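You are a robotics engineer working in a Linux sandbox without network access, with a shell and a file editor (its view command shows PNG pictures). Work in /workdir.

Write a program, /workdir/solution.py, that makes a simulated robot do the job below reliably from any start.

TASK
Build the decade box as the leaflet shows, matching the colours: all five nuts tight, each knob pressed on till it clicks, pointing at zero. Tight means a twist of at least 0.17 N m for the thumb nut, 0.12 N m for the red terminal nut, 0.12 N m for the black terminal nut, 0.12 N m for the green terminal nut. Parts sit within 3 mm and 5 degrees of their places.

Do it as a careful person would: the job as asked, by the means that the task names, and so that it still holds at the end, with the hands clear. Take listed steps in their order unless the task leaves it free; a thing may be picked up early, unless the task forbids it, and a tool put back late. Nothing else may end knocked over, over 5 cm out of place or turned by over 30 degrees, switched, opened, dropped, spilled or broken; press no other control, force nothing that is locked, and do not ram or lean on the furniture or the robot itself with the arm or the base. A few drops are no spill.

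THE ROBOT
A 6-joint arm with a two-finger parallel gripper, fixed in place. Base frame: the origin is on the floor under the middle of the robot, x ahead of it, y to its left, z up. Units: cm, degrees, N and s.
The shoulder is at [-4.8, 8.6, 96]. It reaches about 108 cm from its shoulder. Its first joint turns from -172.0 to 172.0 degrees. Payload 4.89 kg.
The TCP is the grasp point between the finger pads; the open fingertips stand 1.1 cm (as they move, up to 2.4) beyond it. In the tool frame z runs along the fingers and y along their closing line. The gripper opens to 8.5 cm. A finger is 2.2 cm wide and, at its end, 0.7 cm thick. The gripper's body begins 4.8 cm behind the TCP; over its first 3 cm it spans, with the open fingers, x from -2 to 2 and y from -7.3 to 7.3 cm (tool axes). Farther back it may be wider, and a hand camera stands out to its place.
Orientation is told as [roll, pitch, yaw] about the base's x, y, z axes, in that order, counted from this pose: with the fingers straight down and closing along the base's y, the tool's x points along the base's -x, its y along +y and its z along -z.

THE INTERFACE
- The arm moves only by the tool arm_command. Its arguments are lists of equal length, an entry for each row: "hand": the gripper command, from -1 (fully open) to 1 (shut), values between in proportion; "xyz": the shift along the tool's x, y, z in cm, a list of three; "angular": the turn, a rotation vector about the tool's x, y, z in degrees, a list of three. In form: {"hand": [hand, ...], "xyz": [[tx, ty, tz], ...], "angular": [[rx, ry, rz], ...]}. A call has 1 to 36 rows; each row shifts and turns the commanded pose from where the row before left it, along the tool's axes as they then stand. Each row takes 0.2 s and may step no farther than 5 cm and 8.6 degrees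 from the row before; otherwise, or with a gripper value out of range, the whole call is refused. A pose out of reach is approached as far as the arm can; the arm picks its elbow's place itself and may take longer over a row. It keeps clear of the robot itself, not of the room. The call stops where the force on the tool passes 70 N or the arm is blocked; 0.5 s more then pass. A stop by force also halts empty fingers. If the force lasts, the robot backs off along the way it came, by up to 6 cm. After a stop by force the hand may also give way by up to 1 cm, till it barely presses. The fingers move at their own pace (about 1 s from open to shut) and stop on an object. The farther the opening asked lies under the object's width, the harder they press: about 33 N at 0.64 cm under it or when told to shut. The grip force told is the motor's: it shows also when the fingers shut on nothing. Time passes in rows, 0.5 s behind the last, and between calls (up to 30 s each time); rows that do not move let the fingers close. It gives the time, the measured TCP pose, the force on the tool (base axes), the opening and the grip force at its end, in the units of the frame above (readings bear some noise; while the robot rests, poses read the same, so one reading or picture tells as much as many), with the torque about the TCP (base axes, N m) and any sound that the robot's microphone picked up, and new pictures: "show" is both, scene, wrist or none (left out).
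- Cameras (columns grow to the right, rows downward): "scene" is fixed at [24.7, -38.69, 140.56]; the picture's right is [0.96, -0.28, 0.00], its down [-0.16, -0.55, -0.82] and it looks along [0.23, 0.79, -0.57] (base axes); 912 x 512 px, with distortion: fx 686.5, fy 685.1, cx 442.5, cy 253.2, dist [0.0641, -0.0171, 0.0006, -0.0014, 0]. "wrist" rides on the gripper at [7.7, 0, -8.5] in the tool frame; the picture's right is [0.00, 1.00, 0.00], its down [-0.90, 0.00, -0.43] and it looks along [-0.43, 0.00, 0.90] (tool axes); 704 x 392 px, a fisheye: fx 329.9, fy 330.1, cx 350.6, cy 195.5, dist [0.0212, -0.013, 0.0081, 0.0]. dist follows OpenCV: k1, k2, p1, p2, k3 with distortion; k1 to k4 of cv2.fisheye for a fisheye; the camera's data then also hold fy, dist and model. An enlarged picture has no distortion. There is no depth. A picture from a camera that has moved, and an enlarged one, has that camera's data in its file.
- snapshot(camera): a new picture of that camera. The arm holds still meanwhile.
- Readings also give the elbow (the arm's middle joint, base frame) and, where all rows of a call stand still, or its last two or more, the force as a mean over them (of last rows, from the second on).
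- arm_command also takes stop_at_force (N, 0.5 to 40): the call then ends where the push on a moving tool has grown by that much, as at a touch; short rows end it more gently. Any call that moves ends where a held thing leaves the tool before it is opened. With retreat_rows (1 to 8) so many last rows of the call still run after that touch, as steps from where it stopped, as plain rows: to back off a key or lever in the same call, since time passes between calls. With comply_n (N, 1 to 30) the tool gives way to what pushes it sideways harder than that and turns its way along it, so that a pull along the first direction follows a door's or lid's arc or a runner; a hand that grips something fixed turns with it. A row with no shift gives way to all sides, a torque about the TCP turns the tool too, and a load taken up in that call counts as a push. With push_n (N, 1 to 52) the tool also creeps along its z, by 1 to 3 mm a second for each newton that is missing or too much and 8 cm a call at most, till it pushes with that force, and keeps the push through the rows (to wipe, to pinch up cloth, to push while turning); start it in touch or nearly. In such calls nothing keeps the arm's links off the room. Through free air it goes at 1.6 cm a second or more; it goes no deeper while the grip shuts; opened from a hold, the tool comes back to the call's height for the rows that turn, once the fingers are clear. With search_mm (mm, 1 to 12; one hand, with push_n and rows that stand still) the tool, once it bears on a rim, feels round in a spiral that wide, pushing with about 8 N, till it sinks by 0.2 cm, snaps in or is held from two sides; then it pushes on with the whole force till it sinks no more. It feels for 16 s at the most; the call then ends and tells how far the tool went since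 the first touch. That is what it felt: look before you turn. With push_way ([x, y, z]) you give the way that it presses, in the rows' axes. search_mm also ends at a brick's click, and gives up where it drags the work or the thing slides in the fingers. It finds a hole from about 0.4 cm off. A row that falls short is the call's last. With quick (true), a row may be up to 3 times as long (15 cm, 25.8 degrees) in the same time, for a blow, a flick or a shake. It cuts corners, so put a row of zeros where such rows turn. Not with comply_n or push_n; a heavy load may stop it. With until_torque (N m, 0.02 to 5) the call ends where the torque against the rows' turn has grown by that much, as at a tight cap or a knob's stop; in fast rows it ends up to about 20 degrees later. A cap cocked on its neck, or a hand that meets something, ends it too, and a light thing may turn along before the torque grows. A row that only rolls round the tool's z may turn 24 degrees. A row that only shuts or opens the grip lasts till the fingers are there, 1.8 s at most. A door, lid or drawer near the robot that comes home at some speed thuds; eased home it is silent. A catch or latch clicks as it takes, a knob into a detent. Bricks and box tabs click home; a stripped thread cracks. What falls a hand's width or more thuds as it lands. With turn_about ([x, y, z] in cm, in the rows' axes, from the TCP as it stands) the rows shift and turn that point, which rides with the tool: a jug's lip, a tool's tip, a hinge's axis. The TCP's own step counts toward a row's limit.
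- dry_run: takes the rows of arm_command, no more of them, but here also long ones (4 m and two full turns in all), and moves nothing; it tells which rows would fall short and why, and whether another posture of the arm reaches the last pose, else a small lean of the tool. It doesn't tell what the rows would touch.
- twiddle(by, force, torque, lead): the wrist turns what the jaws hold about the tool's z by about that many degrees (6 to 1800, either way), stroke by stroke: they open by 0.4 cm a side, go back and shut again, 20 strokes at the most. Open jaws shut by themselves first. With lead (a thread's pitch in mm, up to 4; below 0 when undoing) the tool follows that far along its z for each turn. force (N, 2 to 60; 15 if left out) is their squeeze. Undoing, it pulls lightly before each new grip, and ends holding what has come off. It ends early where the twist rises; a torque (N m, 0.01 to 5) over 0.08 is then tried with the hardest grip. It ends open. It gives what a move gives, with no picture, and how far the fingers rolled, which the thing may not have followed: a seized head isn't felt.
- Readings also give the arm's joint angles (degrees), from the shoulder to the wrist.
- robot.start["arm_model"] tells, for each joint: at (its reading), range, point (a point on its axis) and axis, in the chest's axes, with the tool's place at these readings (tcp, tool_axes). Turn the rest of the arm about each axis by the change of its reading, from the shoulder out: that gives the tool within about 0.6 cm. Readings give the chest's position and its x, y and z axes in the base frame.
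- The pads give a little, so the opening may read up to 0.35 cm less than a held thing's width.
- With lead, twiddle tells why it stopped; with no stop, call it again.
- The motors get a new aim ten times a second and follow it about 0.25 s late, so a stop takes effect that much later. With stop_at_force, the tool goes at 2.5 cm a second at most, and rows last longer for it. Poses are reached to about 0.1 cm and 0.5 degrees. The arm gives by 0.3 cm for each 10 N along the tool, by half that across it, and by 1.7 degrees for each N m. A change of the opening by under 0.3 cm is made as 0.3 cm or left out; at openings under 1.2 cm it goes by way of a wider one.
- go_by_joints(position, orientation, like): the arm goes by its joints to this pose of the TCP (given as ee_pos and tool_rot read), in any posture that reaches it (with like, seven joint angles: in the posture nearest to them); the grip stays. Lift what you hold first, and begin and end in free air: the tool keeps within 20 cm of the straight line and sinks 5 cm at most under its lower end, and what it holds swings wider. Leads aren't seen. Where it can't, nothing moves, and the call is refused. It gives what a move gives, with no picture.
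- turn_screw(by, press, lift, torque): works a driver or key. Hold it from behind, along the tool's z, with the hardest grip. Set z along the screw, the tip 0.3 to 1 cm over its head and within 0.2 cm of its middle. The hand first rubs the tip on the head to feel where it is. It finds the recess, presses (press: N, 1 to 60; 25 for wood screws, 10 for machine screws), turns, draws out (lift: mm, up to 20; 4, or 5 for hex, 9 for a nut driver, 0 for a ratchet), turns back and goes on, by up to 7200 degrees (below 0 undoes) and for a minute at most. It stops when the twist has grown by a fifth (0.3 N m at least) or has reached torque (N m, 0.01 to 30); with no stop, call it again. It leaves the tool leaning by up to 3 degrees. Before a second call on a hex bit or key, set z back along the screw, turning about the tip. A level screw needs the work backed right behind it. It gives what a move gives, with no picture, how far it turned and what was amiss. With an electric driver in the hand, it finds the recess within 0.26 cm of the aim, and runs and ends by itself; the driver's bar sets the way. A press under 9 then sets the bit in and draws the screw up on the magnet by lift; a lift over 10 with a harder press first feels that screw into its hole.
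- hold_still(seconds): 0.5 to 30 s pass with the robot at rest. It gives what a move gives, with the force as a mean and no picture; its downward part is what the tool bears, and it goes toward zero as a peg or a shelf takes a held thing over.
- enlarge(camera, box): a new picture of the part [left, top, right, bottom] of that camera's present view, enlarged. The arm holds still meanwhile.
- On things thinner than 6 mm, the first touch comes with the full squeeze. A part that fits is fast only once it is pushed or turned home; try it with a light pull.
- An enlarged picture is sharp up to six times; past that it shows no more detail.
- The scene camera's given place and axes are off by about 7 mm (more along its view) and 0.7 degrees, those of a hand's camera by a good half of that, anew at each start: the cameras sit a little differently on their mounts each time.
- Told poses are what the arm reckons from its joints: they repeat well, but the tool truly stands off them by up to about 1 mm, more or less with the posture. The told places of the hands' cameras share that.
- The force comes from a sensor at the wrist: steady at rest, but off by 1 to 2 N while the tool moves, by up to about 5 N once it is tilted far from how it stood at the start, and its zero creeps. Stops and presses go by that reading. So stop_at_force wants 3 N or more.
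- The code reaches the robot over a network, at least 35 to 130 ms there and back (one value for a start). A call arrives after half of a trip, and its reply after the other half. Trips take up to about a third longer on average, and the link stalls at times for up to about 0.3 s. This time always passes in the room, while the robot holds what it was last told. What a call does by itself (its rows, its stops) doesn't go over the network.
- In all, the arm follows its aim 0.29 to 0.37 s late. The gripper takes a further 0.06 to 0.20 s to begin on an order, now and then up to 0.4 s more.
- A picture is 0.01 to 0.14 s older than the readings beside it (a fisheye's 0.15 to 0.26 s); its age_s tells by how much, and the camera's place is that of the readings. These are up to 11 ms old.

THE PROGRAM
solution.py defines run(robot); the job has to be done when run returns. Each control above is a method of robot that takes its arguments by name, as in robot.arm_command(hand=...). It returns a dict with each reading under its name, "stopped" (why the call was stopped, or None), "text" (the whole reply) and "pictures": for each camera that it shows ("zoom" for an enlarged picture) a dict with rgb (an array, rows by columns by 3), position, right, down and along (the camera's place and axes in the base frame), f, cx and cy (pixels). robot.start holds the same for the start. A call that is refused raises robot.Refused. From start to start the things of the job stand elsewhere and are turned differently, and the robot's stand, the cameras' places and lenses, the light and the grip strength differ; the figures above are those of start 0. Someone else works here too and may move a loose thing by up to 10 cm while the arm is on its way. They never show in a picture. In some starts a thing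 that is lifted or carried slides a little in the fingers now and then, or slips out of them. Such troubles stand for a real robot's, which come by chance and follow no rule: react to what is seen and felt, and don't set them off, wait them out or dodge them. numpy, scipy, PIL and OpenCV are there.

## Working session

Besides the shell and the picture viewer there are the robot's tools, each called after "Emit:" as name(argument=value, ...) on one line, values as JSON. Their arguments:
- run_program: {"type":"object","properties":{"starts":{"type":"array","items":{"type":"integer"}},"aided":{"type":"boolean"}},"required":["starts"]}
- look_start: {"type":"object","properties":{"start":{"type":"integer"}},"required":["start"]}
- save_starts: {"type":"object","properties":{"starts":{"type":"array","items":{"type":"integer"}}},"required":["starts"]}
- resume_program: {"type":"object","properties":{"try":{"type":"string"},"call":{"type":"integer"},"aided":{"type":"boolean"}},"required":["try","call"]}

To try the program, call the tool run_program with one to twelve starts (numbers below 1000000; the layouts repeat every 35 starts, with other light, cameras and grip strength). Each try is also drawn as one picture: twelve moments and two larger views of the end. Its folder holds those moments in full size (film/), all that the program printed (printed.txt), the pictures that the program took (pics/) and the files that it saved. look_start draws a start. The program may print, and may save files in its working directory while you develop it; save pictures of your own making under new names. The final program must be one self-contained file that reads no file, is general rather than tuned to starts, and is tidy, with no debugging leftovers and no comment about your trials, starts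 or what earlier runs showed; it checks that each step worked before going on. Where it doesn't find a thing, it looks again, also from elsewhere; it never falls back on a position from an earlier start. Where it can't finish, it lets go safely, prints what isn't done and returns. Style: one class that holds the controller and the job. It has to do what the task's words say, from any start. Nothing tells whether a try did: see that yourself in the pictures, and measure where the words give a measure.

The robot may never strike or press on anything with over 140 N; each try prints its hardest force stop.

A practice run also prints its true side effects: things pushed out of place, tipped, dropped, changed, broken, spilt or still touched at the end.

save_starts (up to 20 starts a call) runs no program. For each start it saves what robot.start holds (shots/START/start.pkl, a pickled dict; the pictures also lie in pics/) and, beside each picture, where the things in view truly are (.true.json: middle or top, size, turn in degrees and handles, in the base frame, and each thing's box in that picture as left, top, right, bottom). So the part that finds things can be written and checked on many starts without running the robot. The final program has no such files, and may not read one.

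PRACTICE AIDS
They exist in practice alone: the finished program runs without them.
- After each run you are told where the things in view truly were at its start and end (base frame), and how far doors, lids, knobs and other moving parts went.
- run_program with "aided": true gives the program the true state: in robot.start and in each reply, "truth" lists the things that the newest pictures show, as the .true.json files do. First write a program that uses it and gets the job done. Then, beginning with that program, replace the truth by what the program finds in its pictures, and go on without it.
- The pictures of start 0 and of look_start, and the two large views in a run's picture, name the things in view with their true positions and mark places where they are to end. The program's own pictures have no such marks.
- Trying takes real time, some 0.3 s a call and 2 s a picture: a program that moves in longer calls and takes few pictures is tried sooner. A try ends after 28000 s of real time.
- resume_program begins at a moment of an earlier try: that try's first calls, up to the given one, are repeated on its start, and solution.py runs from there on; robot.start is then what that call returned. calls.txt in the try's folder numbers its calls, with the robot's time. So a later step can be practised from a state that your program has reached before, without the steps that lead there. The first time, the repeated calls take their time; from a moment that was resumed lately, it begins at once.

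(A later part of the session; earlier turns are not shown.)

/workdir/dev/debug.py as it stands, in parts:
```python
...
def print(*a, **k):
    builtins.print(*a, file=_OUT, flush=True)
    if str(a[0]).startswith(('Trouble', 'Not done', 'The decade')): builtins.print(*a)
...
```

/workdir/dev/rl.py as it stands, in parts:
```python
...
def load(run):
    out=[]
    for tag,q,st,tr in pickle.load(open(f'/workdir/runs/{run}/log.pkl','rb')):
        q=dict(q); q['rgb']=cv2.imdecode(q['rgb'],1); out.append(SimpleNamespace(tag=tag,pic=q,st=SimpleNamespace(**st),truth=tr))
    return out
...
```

```bash
cd /workdir/dev; python3 - <<'EOF'
import pickle,glob,collections,re
seen=collections.Counter()
for f in sorted(glob.glob('../runs/0[12][089]_start*/calls.pkl')):
    for c in pickle.load(open(f,'rb')):
        r=c[4]
        for k in r:
            if k not in ('text',): seen[k]+=1
        t=r.get('text','')
        if 'out of reach' in t or 'short' in t: print(f[8:-10],c[0],c[2],[l for l in t.split('\n') if 'reach' in l or 'short' in l][0][:170])
print(seen)
EOF
```

```text
020_start11 6 find_panel out of reach, approached as far as the arm can: row 16 (row 16: the arm would meet the robot's body; short by 3.9 cm and 5.0 degrees)
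020_start11 7 find_panel out of reach, approached as far as the arm can: row 6 (row 6: the arm would meet the robot's body; short by 2.5 cm and 3.0 degrees)
020_start11 8 find_panel out of reach, approached as far as the arm can: row 3 (row 3: the arm would meet the robot's body; short by 4.1 cm and 4.0 degrees)
020_start11 9 calibrate out of reach, approached as far as the arm can: row 6 (row 6: the arm would meet the robot's body; short by 3.6 cm and 1.0 degrees)
020_start16 23 pick out of reach, approached as far as the arm can: row 7 (row 7: joint 3 at its end (1 is at the shoulder); short by 0.4 cm and 0.0 degrees)
Counter({'stopped': 12021, 'time': 9122, 'ee_pos': 9122, 'tool_rot': 9122, 'ft_force': 9122, 'torque': 9122, 'gripper_width': 9122, 'grip_force': 9122, 'joint angles': 9122, 'elbow': 9122, 'chest position': 9122, 'chest axes': 9122, "joints allow a turn about the tool's z of": 9020, 'mean force': 4358, '7.96 times; it has an f, cx and cy of its own': 556, 'hardest press of base, trunk or arm so far': 365, 'fingers rolled': 102, 'strokes': 102, 'heard': 82, 'stopped in row 12': 77, 'stopped in row 7': 58, 'stopped in row 14': 58, 'stopped in row 11': 53, 'stopped in row 6': 49, 'stopped in row 8': 49, 'stopped in row 9': 45, 'stopped in row 10': 43, 'stopped in row 13': 40, 'stopped in row 15': 35, 'stopped in row 5': 29, 'stopped in row 23': 29, 'stopped in row 22': 27, '1.39 times; it has an f, cx and cy of its own': 23, '1.49 times; it has an f, cx and cy of its own': 21, '1.38 times; it has an f, cx and cy of its own': 21, '1.23 times; it has an f, cx and cy of its own': 19, '1.30 times; it has an f, cx and cy of its own': 19, '1.59 times; it has an f, cx and cy of its own': 19, '1.51 times; it has an f, cx and cy of its own': 19, '1.37 times; it has an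 f, cx and cy of its own': 18, '1.36 times; it has an f, cx and cy of its own': 17, '5.96 times; it has an f, cx and cy of its own': 16, '1.40 times; it has an f, cx and cy of its own': 16, '1.42 times; it has an f, cx and cy of its own': 16, '1.65 times; it has an f, cx and cy of its own': 15, '1.33 times; it has an f, cx and cy of its own': 14, '1.35 times; it has an f, cx and cy of its own': 14, '1.32 times; it has an f, cx and cy of its own': 13, '1.47 times; it has an f, cx and cy of its own': 13, '1.17 times; it has an f, cx and cy of its own': 12, '1.19 times; it has an f, cx and cy of its own': 12, '1.45 times; it has an f, cx and cy of its own': 12, '1.46 times; it has an f, cx and cy of its own': 12, '1.31 times; it has an f, cx and cy of its own': 12, '5.90 times; it has an f, cx and cy of its own': 11, 'stopped in row 24': 11, '1.41 times; it has an f, cx and cy of its own': 11, '1.81 times; it has an f, cx and cy of its own': 11, '1.43 times; it has an f, cx and cy of its own': 11, '1.63 times; it has an f, cx and cy of its own': 11, '1.60 times; it has an f, cx and cy of its own': 11, '6.66 times; it has an f, cx and cy of its own': 11, '1.56 times; it has an f, cx and cy of its own': 11, '1.58 times; it has an f, cx and cy of its own': 11, '6.24 times; it has an f, cx and cy of its own': 11, '1.83 times; it has an f, cx and cy of its own': 10, '6.29 times; it has an f, cx and cy of its own': 10, '1.28 times; it has an f, cx and cy of its own': 10, '7.80 times; it has an f, cx and cy of its own': 10, '1.53 times; it has an f, cx and cy of its own': 10, '1.29 times; it has an f, cx and cy of its own': 10, '7.38 times; it has an f, cx and cy of its own': 10, '1.34 times; it has an f, cx and cy of its own': 10, '1.66 times; it has an f, cx and cy of its own':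 10, '1.48 times; it has an f, cx and cy of its own': 9, '1.50 times; it has an f, cx and cy of its own': 9, '1.25 times; it has an f, cx and cy of its own': 9, '1.21 times; it has an f, cx and cy of its own': 9, '6.78 times; it has an f, cx and cy of its own': 9, '1.54 times; it has an f, cx and cy of its own': 9, '7.22 times; it has an f, cx and cy of its own': 9, '1.62 times; it has an f, cx and cy of its own': 9, '1.64 times; it has an f, cx and cy of its own': 9, '1.57 times; it has an f, cx and cy of its own': 9, '6.12 times; it has an f, cx and cy of its own': 9, '7.14 times; it has an f, cx and cy of its own': 9, '6.35 times; it has an f, cx and cy of its own': 9, '5.53 times; it has an f, cx and cy of its own': 8, '1.26 times; it has an f, cx and cy of its own': 8, '1.61 times; it has an f, cx and cy of its own': 8, '6.58 times; it has an f, cx and cy of its own': 8, '1.44 times; it has an f, cx and cy of its own': 8, '1.73 times; it has an f, cx and cy of its own': 8, '4.58 times; it has an f, cx and cy of its own': 8, '6.28 times; it has an f, cx and cy of its own': 8, '1.22 times; it has an f, cx and cy of its own': 8, '7.89 times; it has an f, cx and cy of its own': 8, '6.53 times; it has an f, cx and cy of its own': 8, '7.56 times; it has an f, cx and cy of its own': 8, '1.82 times; it has an f, cx and cy of its own': 8, '6.23 times; it has an f, cx and cy of its own': 8, '6.61 times; it has an f, cx and cy of its own': 8, '4.82 times; it has an f, cx and cy of its own': 8, '5.65 times; it has an f, cx and cy of its own': 8, '6.36 times; it has an f, cx and cy of its own': 7, '1.52 times; it has an f, cx and cy of its own': 7, '6.47 times; it has an f, cx and cy of its own': 7, '1.18 times; it has an f, cx and cy of its own': 7, '5.61 times; it has an f, cx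 and cy of its own': 7, '5.45 times; it has an f, cx and cy of its own': 7, '6.39 times; it has an f, cx and cy of its own': 7, 'stopped in row 25': 7, '1.24 times; it has an f, cx and cy of its own': 7, '7.73 times; it has an f, cx and cy of its own': 7, '7.30 times; it has an f, cx and cy of its own': 7, '6.57 times; it has an f, cx and cy of its own': 7, '4.72 times; it has an f, cx and cy of its own': 7, '1.27 times; it has an f, cx and cy of its own': 7, '1.55 times; it has an f, cx and cy of its own': 7, '6.79 times; it has an f, cx and cy of its own': 7, '6.18 times; it has an f, cx and cy of its own': 7, '6.16 times; it has an f, cx and cy of its own': 7, '6.74 times; it has an f, cx and cy of its own': 7, '7.64 times; it has an f, cx and cy of its own': 7, '6.68 times; it has an f, cx and cy of its own': 7, '1.11 times; it has an f, cx and cy of its own': 7, '6.41 times; it has an f, cx and cy of its own': 7, '6.05 times; it has an f, cx and cy of its own': 7, '6.33 times; it has an f, cx and cy of its own': 7, '2.74 times; it has an f, cx and cy of its own': 6, '7.53 times; it has an f, cx and cy of its own': 6, '6.01 times; it has an f, cx and cy of its own': 6, '7.79 times; it has an f, cx and cy of its own': 6, '7.07 times; it has an f, cx and cy of its own': 6, '6.83 times; it has an f, cx and cy of its own': 6, '7.27 times; it has an f, cx and cy of its own': 6, '5.55 times; it has an f, cx and cy of its own': 6, '6.45 times; it has an f, cx and cy of its own': 6, '4.28 times; it has an f, cx and cy of its own': 6, 'stopped in row 21': 6, '6.88 times; it has an f, cx and cy of its own': 6, '6.34 times; it has an f, cx and cy of its own': 6, '4.75 times; it has an f, cx and cy of its own': 6, '5.56 times; it has an f, cx and cy of its own': 6, '6.92 times;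 it has an f, cx and cy of its own': 6, '6.99 times; it has an f, cx and cy of its own': 6, '4.78 times; it has an f, cx and cy of its own': 6, '5.40 times; it has an f, cx and cy of its own': 6, '7.26 times; it has an f, cx and cy of its own': 6, '1.80 times; it has an f, cx and cy of its own': 6, '6.93 times; it has an f, cx and cy of its own': 6, '4.51 times; it has an f, cx and cy of its own': 6, '1.71 times; it has an f, cx and cy of its own': 6, '6.65 times; it has an f, cx and cy of its own': 6, '4.30 times; it has an f, cx and cy of its own': 6, '6.59 times; it has an f, cx and cy of its own': 6, '7.42 times; it has an f, cx and cy of its own': 6, '6.86 times; it has an f, cx and cy of its own': 6, '5.88 times; it has an f, cx and cy of its own': 6, '5.71 times; it has an f, cx and cy of its own': 6, '4.03 times; it has an f, cx and cy of its own': 6, '4.20 times; it has an f, cx and cy of its own': 6, '2.05 times; it has an f, cx and cy of its own': 5, '7.23 times; it has an f, cx and cy of its own': 5, '6.55 times; it has an f, cx and cy of its own': 5, '6.06 times; it has an f, cx and cy of its own': 5, '1.94 times; it has an f, cx and cy of its own': 5, '2.63 times; it has an f, cx and cy of its own': 5, '7.06 times; it has an f, cx and cy of its own': 5, '1.20 times; it has an f, cx and cy of its own': 5, '6.64 times; it has an f, cx and cy of its own': 5, '7.28 times; it has an f, cx and cy of its own': 5, '2.79 times; it has an f, cx and cy of its own': 5, '6.94 times; it has an f, cx and cy of its own': 5, '6.87 times; it has an f, cx and cy of its own': 5, '1.85 times; it has an f, cx and cy of its own': 5, '4.70 times; it has an f, cx and cy of its own': 5, '6.49 times; it has an f, cx and cy of its own': 5, '7.59 times; it has an f, cx and cy of its own':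 5, '6.82 times; it has an f, cx and cy of its own': 5, '7.11 times; it has an f, cx and cy of its own': 5, '4.49 times; it has an f, cx and cy of its own': 5, '5.38 times; it has an f, cx and cy of its own': 5, '4.95 times; it has an f, cx and cy of its own': 5, '4.86 times; it has an f, cx and cy of its own': 5, '6.73 times; it has an f, cx and cy of its own': 5, '7.13 times; it has an f, cx and cy of its own': 5, '6.81 times; it has an f, cx and cy of its own': 5, '4.22 times; it has an f, cx and cy of its own': 5, 'stopped in row 4': 5, '0.79 times; it has an f, cx and cy of its own': 5, '2.95 times; it has an f, cx and cy of its own': 5, '2.03 times; it has an f, cx and cy of its own': 5, '6.22 times; it has an f, cx and cy of its own': 5, '1.76 times; it has an f, cx and cy of its own': 5, '4.02 times; it has an f, cx and cy of its own': 5, '4.00 times; it has an f, cx and cy of its own': 5, '4.56 times; it has an f, cx and cy of its own': 5, '1.97 times; it has an f, cx and cy of its own': 5, '6.13 times; it has an f, cx and cy of its own': 5, '1.67 times; it has an f, cx and cy of its own': 5, '7.86 times; it has an f, cx and cy of its own': 5, '6.10 times; it has an f, cx and cy of its own': 5, '6.91 times; it has an f, cx and cy of its own': 5, '4.11 times; it has an f, cx and cy of its own': 5, '6.08 times; it has an f, cx and cy of its own': 5, '7.46 times; it has an f, cx and cy of its own': 5, '2.28 times; it has an f, cx and cy of its own': 5, '6.42 times; it has an f, cx and cy of its own': 5, 'out of reach, approached as far as the arm can': 5, '4.10 times; it has an f, cx and cy of its own': 5, '4.16 times; it has an f, cx and cy of its own': 5, '5.30 times; it has an f, cx and cy of its own': 4, '4.38 times; it has an f, cx and cy of its own': 4, '0.76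 times; it has an f, cx and cy of its own': 4, '2.23 times; it has an f, cx and cy of its own': 4, '7.44 times; it has an f, cx and cy of its own': 4, '1.70 times; it has an f, cx and cy of its own': 4, '5.85 times; it has an f, cx and cy of its own': 4, '4.93 times; it has an f, cx and cy of its own': 4, '5.70 times; it has an f, cx and cy of its own': 4, '2.89 times; it has an f, cx and cy of its own': 4, '2.12 times; it has an f, cx and cy of its own': 4, '1.95 times; it has an f, cx and cy of its own': 4, '2.62 times; it has an f, cx and cy of its own': 4, '5.37 times; it has an f, cx and cy of its own': 4, '1.13 times; it has an f, cx and cy of its own': 4, '2.34 times; it has an f, cx and cy of its own': 4, '2.78 times; it has an f, cx and cy of its own': 4, '2.75 times; it has an f, cx and cy of its own': 4, '7.29 times; it has an f, cx and cy of its own': 4, '6.30 times; it has an f, cx and cy of its own': 4, '5.75 times; it has an f, cx and cy of its own': 4, '5.64 times; it has an f, cx and cy of its own': 4, '1.88 times; it has an f, cx and cy of its own': 4, '1.98 times; it has an f, cx and cy of its own': 4, '4.60 times; it has an f, cx and cy of its own': 4, '7.68 times; it has an f, cx and cy of its own': 4, '7.33 times; it has an f, cx and cy of its own': 4, '4.52 times; it has an f, cx and cy of its own': 4, '6.60 times; it has an f, cx and cy of its own': 4, '2.77 times; it has an f, cx and cy of its own': 4, '2.01 times; it has an f, cx and cy of its own': 4, '6.17 times; it has an f, cx and cy of its own': 4, '6.50 times; it has an f, cx and cy of its own': 4, '6.75 times; it has an f, cx and cy of its own': 4, '1.68 times; it has an f, cx and cy of its own': 4, '5.09 times; it has an f, cx and cy of its own': 4, '7.43 times; it has an f, cx and cy of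 its own': 4, '2.21 times; it has an f, cx and cy of its own': 4, 'stopped in row 28': 4, '6.20 times; it has an f, cx and cy of its own': 4, '1.14 times; it has an f, cx and cy of its own': 4, '6.11 times; it has an f, cx and cy of its own': 4, '1.96 times; it has an f, cx and cy of its own': 4, '4.57 times; it has an f, cx and cy of its own': 4, '6.63 times; it has an f, cx and cy of its own': 4, '6.26 times; it has an f, cx and cy of its own': 4, '2.02 times; it has an f, cx and cy of its own': 4, '5.99 times; it has an f, cx and cy of its own': 4, '5.00 times; it has an f, cx and cy of its own': 4, '6.02 times; it has an f, cx and cy of its own': 4, '6.54 times; it has an f, cx and cy of its own': 4, '5.29 times; it has an f, cx and cy of its own': 4, '4.74 times; it has an f, cx and cy of its own': 4, '1.00 times; it has an f, cx and cy of its own': 4, '0.75 times; it has an f, cx and cy of its own': 4, '7.15 times; it has an f, cx and cy of its own': 4, '4.25 times; it has an f, cx and cy of its own': 4, '4.21 times; it has an f, cx and cy of its own': 4, '6.48 times; it has an f, cx and cy of its own': 4, '4.94 times; it has an f, cx and cy of its own': 3, '5.42 times; it has an f, cx and cy of its own': 3, '4.88 times; it has an f, cx and cy of its own': 3, '2.97 times; it has an f, cx and cy of its own': 3, '3.24 times; it has an f, cx and cy of its own': 3, '6.90 times; it has an f, cx and cy of its own': 3, '5.81 times; it has an f, cx and cy of its own': 3, '7.72 times; it has an f, cx and cy of its own': 3, '4.81 times; it has an f, cx and cy of its own': 3, '6.43 times; it has an f, cx and cy of its own': 3, '2.51 times; it has an f, cx and cy of its own': 3, '2.46 times; it has an f, cx and cy of its own': 3, '7.95 times; it has an f, cx and cy of its own':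 3, '3.57 times; it has an f, cx and cy of its own': 3, '2.99 times; it has an f, cx and cy of its own': 3, '5.80 times; it has an f, cx and cy of its own': 3, '1.99 times; it has an f, cx and cy of its own': 3, '7.47 times; it has an f, cx and cy of its own': 3, '7.03 times; it has an f, cx and cy of its own': 3, '2.35 times; it has an f, cx and cy of its own': 3, '5.21 times; it has an f, cx and cy of its own': 3, '5.08 time< truncated 3522 characters >, cx and cy of its own': 3, '3.81 times; it has an f, cx and cy of its own': 3, '3.78 times; it has an f, cx and cy of its own': 3, '2.98 times; it has an f, cx and cy of its own': 3, '2.66 times; it has an f, cx and cy of its own': 3, '5.33 times; it has an f, cx and cy of its own': 3, '7.91 times; it has an f, cx and cy of its own': 3, '7.37 times; it has an f, cx and cy of its own': 3, '1.08 times; it has an f, cx and cy of its own': 2, '2.30 times; it has an f, cx and cy of its own': 2, '0.85 times; it has an f, cx and cy of its own': 2, '3.04 times; it has an f, cx and cy of its own': 2, '1.72 times; it has an f, cx and cy of its own': 2, '2.88 times; it has an f, cx and cy of its own': 2, '2.52 times; it has an f, cx and cy of its own': 2, '4.19 times; it has an f, cx and cy of its own': 2, '3.94 times; it has an f, cx and cy of its own': 2, '6.51 times; it has an f, cx and cy of its own': 2, '5.35 times; it has an f, cx and cy of its own': 2, '7.61 times; it has an f, cx and cy of its own': 2, '5.20 times; it has an f, cx and cy of its own': 2, '6.40 times; it has an f, cx and cy of its own': 2, '5.05 times; it has an f, cx and cy of its own': 2, '4.97 times; it has an f, cx and cy of its own': 2, '3.96 times; it has an f, cx and cy of its own': 2, '3.50 times; it has an f, cx and cy of its own': 2, '7.02 times; it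 has an f, cx and cy of its own': 2, '7.39 times; it has an f, cx and cy of its own': 2, '7.35 times; it has an f, cx and cy of its own': 2, '1.77 times; it has an f, cx and cy of its own': 2, '1.78 times; it has an f, cx and cy of its own': 2, '3.76 times; it has an f, cx and cy of its own': 2, '2.04 times; it has an f, cx and cy of its own': 2, '7.01 times; it has an f, cx and cy of its own': 2, '6.27 times; it has an f, cx and cy of its own': 2, '5.10 times; it has an f, cx and cy of its own': 2, '6.85 times; it has an f, cx and cy of its own': 2, '0.50 times; it has an f, cx and cy of its own': 2, '2.84 times; it has an f, cx and cy of its own': 2, '2.65 times; it has an f, cx and cy of its own': 2, '7.93 times; it has an f, cx and cy of its own': 2, '1.91 times; it has an f, cx and cy of its own': 2, '2.15 times; it has an f, cx and cy of its own': 2, 'the forearm leant on something, up to 37 N': 2, 'the forearm leant on something, up to 44 N': 2, 'the forearm leant on something, up to 27 N': 2, 'the forearm leant on something, up to 6 N': 2, 'the forearm leant on something, up to 20 N': 2, '5.32 times; it has an f, cx and cy of its own': 2, '4.55 times; it has an f, cx and cy of its own': 2, '2.42 times; it has an f, cx and cy of its own': 2, '3.77 times; it has an f, cx and cy of its own': 2, '3.31 times; it has an f, cx and cy of its own': 2, '5.12 times; it has an f, cx and cy of its own': 2, '7.55 times; it has an f, cx and cy of its own': 2, '2.13 times; it has an f, cx and cy of its own': 2, '2.64 times; it has an f, cx and cy of its own': 2, '1.89 times; it has an f, cx and cy of its own': 2, '5.58 times; it has an f, cx and cy of its own': 2, '6.31 times; it has an f, cx and cy of its own': 2, '5.41 times; it has an f, cx and cy of its own': 2, '4.42 times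; it has an f, cx and cy of its own': 2, '3.40 times; it has an f, cx and cy of its own': 2, '3.86 times; it has an f, cx and cy of its own': 2, '2.83 times; it has an f, cx and cy of its own': 2, '7.84 times; it has an f, cx and cy of its own': 2, '5.24 times; it has an f, cx and cy of its own': 2, '7.67 times; it has an f, cx and cy of its own': 2, '2.68 times; it has an f, cx and cy of its own': 2, '3.01 times; it has an f, cx and cy of its own': 2, '2.73 times; it has an f, cx and cy of its own': 2, '7.82 times; it has an f, cx and cy of its own': 2, '3.38 times; it has an f, cx and cy of its own': 2, '3.79 times; it has an f, cx and cy of its own': 2, '5.46 times; it has an f, cx and cy of its own': 2, '5.28 times; it has an f, cx and cy of its own': 2, '4.62 times; it has an f, cx and cy of its own': 2, '5.17 times; it has an f, cx and cy of its own': 2, '7.08 times; it has an f, cx and cy of its own': 2, '2.59 times; it has an f, cx and cy of its own': 2, '2.61 times; it has an f, cx and cy of its own': 2, '3.03 times; it has an f, cx and cy of its own': 2, '3.12 times; it has an f, cx and cy of its own': 2, '2.07 times; it has an f, cx and cy of its own': 2, '5.72 times; it has an f, cx and cy of its own': 2, '5.69 times; it has an f, cx and cy of its own': 2, '2.41 times; it has an f, cx and cy of its own': 2, '4.08 times; it has an f, cx and cy of its own': 2, '3.02 times; it has an f, cx and cy of its own': 2, '2.17 times; it has an f, cx and cy of its own': 2, '2.25 times; it has an f, cx and cy of its own': 2, '4.53 times; it has an f, cx and cy of its own': 2, '5.51 times; it has an f, cx and cy of its own': 2, '5.50 times; it has an f, cx and cy of its own': 2, '0.77 times; it has an f, cx and cy of its own': 2, '7.69 times; it has an f, cx and cy of its own':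 2, '3.08 times; it has an f, cx and cy of its own': 2, '3.21 times; it has an f, cx and cy of its own': 2, '7.10 times; it has an f, cx and cy of its own': 2, '1.86 times; it has an f, cx and cy of its own': 2, '2.38 times; it has an f, cx and cy of its own': 2, '5.16 times; it has an f, cx and cy of its own': 2, '5.87 times; it has an f, cx and cy of its own': 2, '4.67 times; it has an f, cx and cy of its own': 2, '7.74 times; it has an f, cx and cy of its own': 2, '7.45 times; it has an f, cx and cy of its own': 2, '5.82 times; it has an f, cx and cy of its own': 2, '6.46 times; it has an f, cx and cy of its own': 2, '4.05 times; it has an f, cx and cy of its own': 2, '7.16 times; it has an f, cx and cy of its own': 2, '7.24 times; it has an f, cx and cy of its own': 2, '5.83 times; it has an f, cx and cy of its own': 2, '2.29 times; it has an f, cx and cy of its own': 2, '4.84 times; it has an f, cx and cy of its own': 2, '6.72 times; it has an f, cx and cy of its own': 2, '6.21 times; it has an f, cx and cy of its own': 2, '2.70 times; it has an f, cx and cy of its own': 2, '5.57 times; it has an f, cx and cy of its own': 2, '4.06 times; it has an f, cx and cy of its own': 2, '4.13 times; it has an f, cx and cy of its own': 2, '7.52 times; it has an f, cx and cy of its own': 2, '7.62 times; it has an f, cx and cy of its own': 2, '6.96 times; it has an f, cx and cy of its own': 2, '5.86 times; it has an f, cx and cy of its own': 2, '3.66 times; it has an f, cx and cy of its own': 2, '1.12 times; it has an f, cx and cy of its own': 2, '4.48 times; it has an f, cx and cy of its own': 2, '3.75 times; it has an f, cx and cy of its own': 2, '4.50 times; it has an f, cx and cy of its own': 2, '3.99 times; it has an f, cx and cy of its own': 2, '3.89 times; it has an f, cx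 and cy of its own': 2, '4.77 times; it has an f, cx and cy of its own': 2, '3.73 times; it has an f, cx and cy of its own': 2, '6.07 times; it has an f, cx and cy of its own': 2, '2.24 times; it has an f, cx and cy of its own': 2, '3.51 times; it has an f, cx and cy of its own': 2, '5.47 times; it has an f, cx and cy of its own': 2, '4.26 times; it has an f, cx and cy of its own': 2, '4.59 times; it has an f, cx and cy of its own': 2, '0.81 times; it has an f, cx and cy of its own': 2, '3.23 times; it has an f, cx and cy of its own': 2, '7.77 times; it has an f, cx and cy of its own': 2, '4.61 times; it has an f, cx and cy of its own': 2, '5.48 times; it has an f, cx and cy of its own': 2, '0.84 times; it has an f, cx and cy of its own': 2, '7.00 times; it has an f, cx and cy of its own': 2, '5.59 times; it has an f, cx and cy of its own': 2, '3.46 times; it has an f, cx and cy of its own': 2, '2.55 times; it has an f, cx and cy of its own': 2, '2.40 times; it has an f, cx and cy of its own': 2, '7.92 times; it has an f, cx and cy of its own': 2, '7.19 times; it has an f, cx and cy of its own': 2, '5.27 times; it has an f, cx and cy of its own': 2, '3.18 times; it has an f, cx and cy of its own': 2, '7.34 times; it has an f, cx and cy of its own': 2, '5.06 times; it has an f, cx and cy of its own': 2, '4.68 times; it has an f, cx and cy of its own': 2, '5.67 times; it has an f, cx and cy of its own': 2, '4.34 times; it has an f, cx and cy of its own': 1, '5.31 times; it has an f, cx and cy of its own': 1, '4.43 times; it has an f, cx and cy of its own': 1, '4.40 times; it has an f, cx and cy of its own': 1, '3.82 times; it has an f, cx and cy of its own': 1, '4.14 times; it has an f, cx and cy of its own': 1, '6.71 times; it has an f, cx and cy of its own': 1, '5.19 times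; it has an f, cx and cy of its own': 1, '3.69 times; it has an f, cx and cy of its own': 1, '3.05 times; it has an f, cx and cy of its own': 1, '2.10 times; it has an f, cx and cy of its own': 1, '5.66 times; it has an f, cx and cy of its own': 1, '3.13 times; it has an f, cx and cy of its own': 1, '1.04 times; it has an f, cx and cy of its own': 1, '3.00 times; it has an f, cx and cy of its own': 1, '2.56 times; it has an f, cx and cy of its own': 1, 'the forearm leant on something, up to 43 N': 1, 'the forearm leant on something, up to 22 N': 1, 'the forearm leant on something, up to 18 N': 1, '6.25 times; it has an f, cx and cy of its own': 1, '3.33 times; it has an f, cx and cy of its own': 1, '6.84 times; it has an f, cx and cy of its own': 1, '4.31 times; it has an f, cx and cy of its own': 1, '6.03 times; it has an f, cx and cy of its own': 1, '4.37 times; it has an f, cx and cy of its own': 1, '2.54 times; it has an f, cx and cy of its own': 1, '3.37 times; it has an f, cx and cy of its own': 1, '2.50 times; it has an f, cx and cy of its own': 1, '3.63 times; it has an f, cx and cy of its own': 1, '2.09 times; it has an f, cx and cy of its own': 1, '7.41 times; it has an f, cx and cy of its own': 1, '6.67 times; it has an f, cx and cy of its own': 1, '6.69 times; it has an f, cx and cy of its own': 1, '0.86 times; it has an f, cx and cy of its own': 1, '0.96 times; it has an f, cx and cy of its own': 1, '4.90 times; it has an f, cx and cy of its own': 1, '4.29 times; it has an f, cx and cy of its own': 1, '5.11 times; it has an f, cx and cy of its own': 1, '6.19 times; it has an f, cx and cy of its own': 1, '2.96 times; it has an f, cx and cy of its own': 1, '3.92 times; it has an f, cx and cy of its own': 1, '4.87 times; it has an f, cx and cy of its own': 1, '1.92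 times; it has an f, cx and cy of its own': 1, '3.88 times; it has an f, cx and cy of its own': 1, '4.80 times; it has an f, cx and cy of its own': 1, '5.89 times; it has an f, cx and cy of its own': 1, '7.75 times; it has an f, cx and cy of its own': 1, '2.53 times; it has an f, cx and cy of its own': 1, '3.10 times; it has an f, cx and cy of its own': 1, '5.91 times; it has an f, cx and cy of its own': 1, 'stopped in row 27': 1, '4.63 times; it has an f, cx and cy of its own': 1, '3.06 times; it has an f, cx and cy of its own': 1, '3.43 times; it has an f, cx and cy of its own': 1, '3.80 times; it has an f, cx and cy of its own': 1, '3.65 times; it has an f, cx and cy of its own': 1, '2.39 times; it has an f, cx and cy of its own': 1, '3.27 times; it has an f, cx and cy of its own': 1, '3.11 times; it has an f, cx and cy of its own': 1, '2.71 times; it has an f, cx and cy of its own': 1, '0.80 times; it has an f, cx and cy of its own': 1, '2.58 times; it has an f, cx and cy of its own': 1, '1.10 times; it has an f, cx and cy of its own': 1, '3.29 times; it has an f, cx and cy of its own': 1, '3.36 times; it has an f, cx and cy of its own': 1, '3.98 times; it has an f, cx and cy of its own': 1, '4.89 times; it has an f, cx and cy of its own': 1, '5.97 times; it has an f, cx and cy of its own': 1, '6.44 times; it has an f, cx and cy of its own': 1, '2.32 times; it has an f, cx and cy of its own': 1, '5.93 times; it has an f, cx and cy of its own': 1, '5.74 times; it has an f, cx and cy of its own': 1, '5.78 times; it has an f, cx and cy of its own': 1, '2.27 times; it has an f, cx and cy of its own': 1, '2.22 times; it has an f, cx and cy of its own': 1, '7.50 times; it has an f, cx and cy of its own': 1, '2.82 times; it has an f, cx and cy of its own': 1, '4.15 times; it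 has an f, cx and cy of its own': 1, '5.34 times; it has an f, cx and cy of its own': 1, '4.44 times; it has an f, cx and cy of its own': 1, '0.78 times; it has an f, cx and cy of its own': 1, '2.33 times; it has an f, cx and cy of its own': 1, '7.25 times; it has an f, cx and cy of its own': 1, '4.92 times; it has an f, cx and cy of its own': 1, '5.52 times; it has an f, cx and cy of its own': 1, '4.65 times; it has an f, cx and cy of its own': 1, 'stopped in row 18': 1, 'stopped in row 17': 1, '1.84 times; it has an f, cx and cy of its own': 1, '2.86 times; it has an f, cx and cy of its own': 1, '6.14 times; it has an f, cx and cy of its own': 1, '7.87 times; it has an f, cx and cy of its own': 1, '6.04 times; it has an f, cx and cy of its own': 1, '4.69 times; it has an f, cx and cy of its own': 1, '5.13 times; it has an f, cx and cy of its own': 1, '5.49 times; it has an f, cx and cy of its own': 1, '4.12 times; it has an f, cx and cy of its own': 1, '4.18 times; it has an f, cx and cy of its own': 1, '3.67 times; it has an f, cx and cy of its own': 1, '3.48 times; it has an f, cx and cy of its own': 1, '5.84 times; it has an f, cx and cy of its own': 1, '3.49 times; it has an f, cx and cy of its own': 1, '5.94 times; it has an f, cx and cy of its own': 1, '5.04 times; it has an f, cx and cy of its own': 1, '2.31 times; it has an f, cx and cy of its own': 1, '7.88 times; it has an f, cx and cy of its own': 1, '3.26 times; it has an f, cx and cy of its own': 1, '4.17 times; it has an f, cx and cy of its own': 1, '7.70 times; it has an f, cx and cy of its own': 1, '6.00 times; it has an f, cx and cy of its own': 1, '4.23 times; it has an f, cx and cy of its own': 1, '4.35 times; it has an f, cx and cy of its own': 1, '2.85 times; it has an f, cx and cy of its own': 1,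 '6.52 times; it has an f, cx and cy of its own': 1, '4.71 times; it has an f, cx and cy of its own': 1, '3.84 times; it has an f, cx and cy of its own': 1, '3.30 times; it has an f, cx and cy of its own': 1, '2.19 times; it has an f, cx and cy of its own': 1, '4.66 times; it has an f, cx and cy of its own': 1, '5.02 times; it has an f, cx and cy of its own': 1, '5.44 times; it has an f, cx and cy of its own': 1, '3.52 times; it has an f, cx and cy of its own': 1, '2.76 times; it has an f, cx and cy of its own': 1, '2.92 times; it has an f, cx and cy of its own': 1, '7.20 times; it has an f, cx and cy of its own': 1, '5.25 times; it has an f, cx and cy of its own': 1, '3.91 times; it has an f, cx and cy of its own': 1, '3.87 times; it has an f, cx and cy of its own': 1, '1.06 times; it has an f, cx and cy of its own': 1, '3.15 times; it has an f, cx and cy of its own': 1, '7.58 times; it has an f, cx and cy of its own': 1, '2.90 times; it has an f, cx and cy of its own': 1, '7.17 times; it has an f, cx and cy of its own': 1})
```

```bash
cd /workdir; wc -l src/*.py; ls; ls runs 2>/dev/null | tail -30
```

```text
   84 src/a_geometry.py
  251 src/b_models.py
  176 src/c_pictures.py
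  200 src/d_finding.py
  762 src/e_builder.py
 1473 total
dev
pics
runs
shots
solution.py
src
start0
view
018_start0
018_start1
018_start10
018_start15
018_start16
018_start19
018_start2
018_start3
018_start4
018_start5
018_start6
018_start7
019_start1
019_start3
019_start5
019_start6
019_start8
019_start9
020_start0
020_start10
020_start11
020_start12
020_start13
020_start14
020_start16
020_start17
020_start2
020_start4
020_start8
020_start9
```

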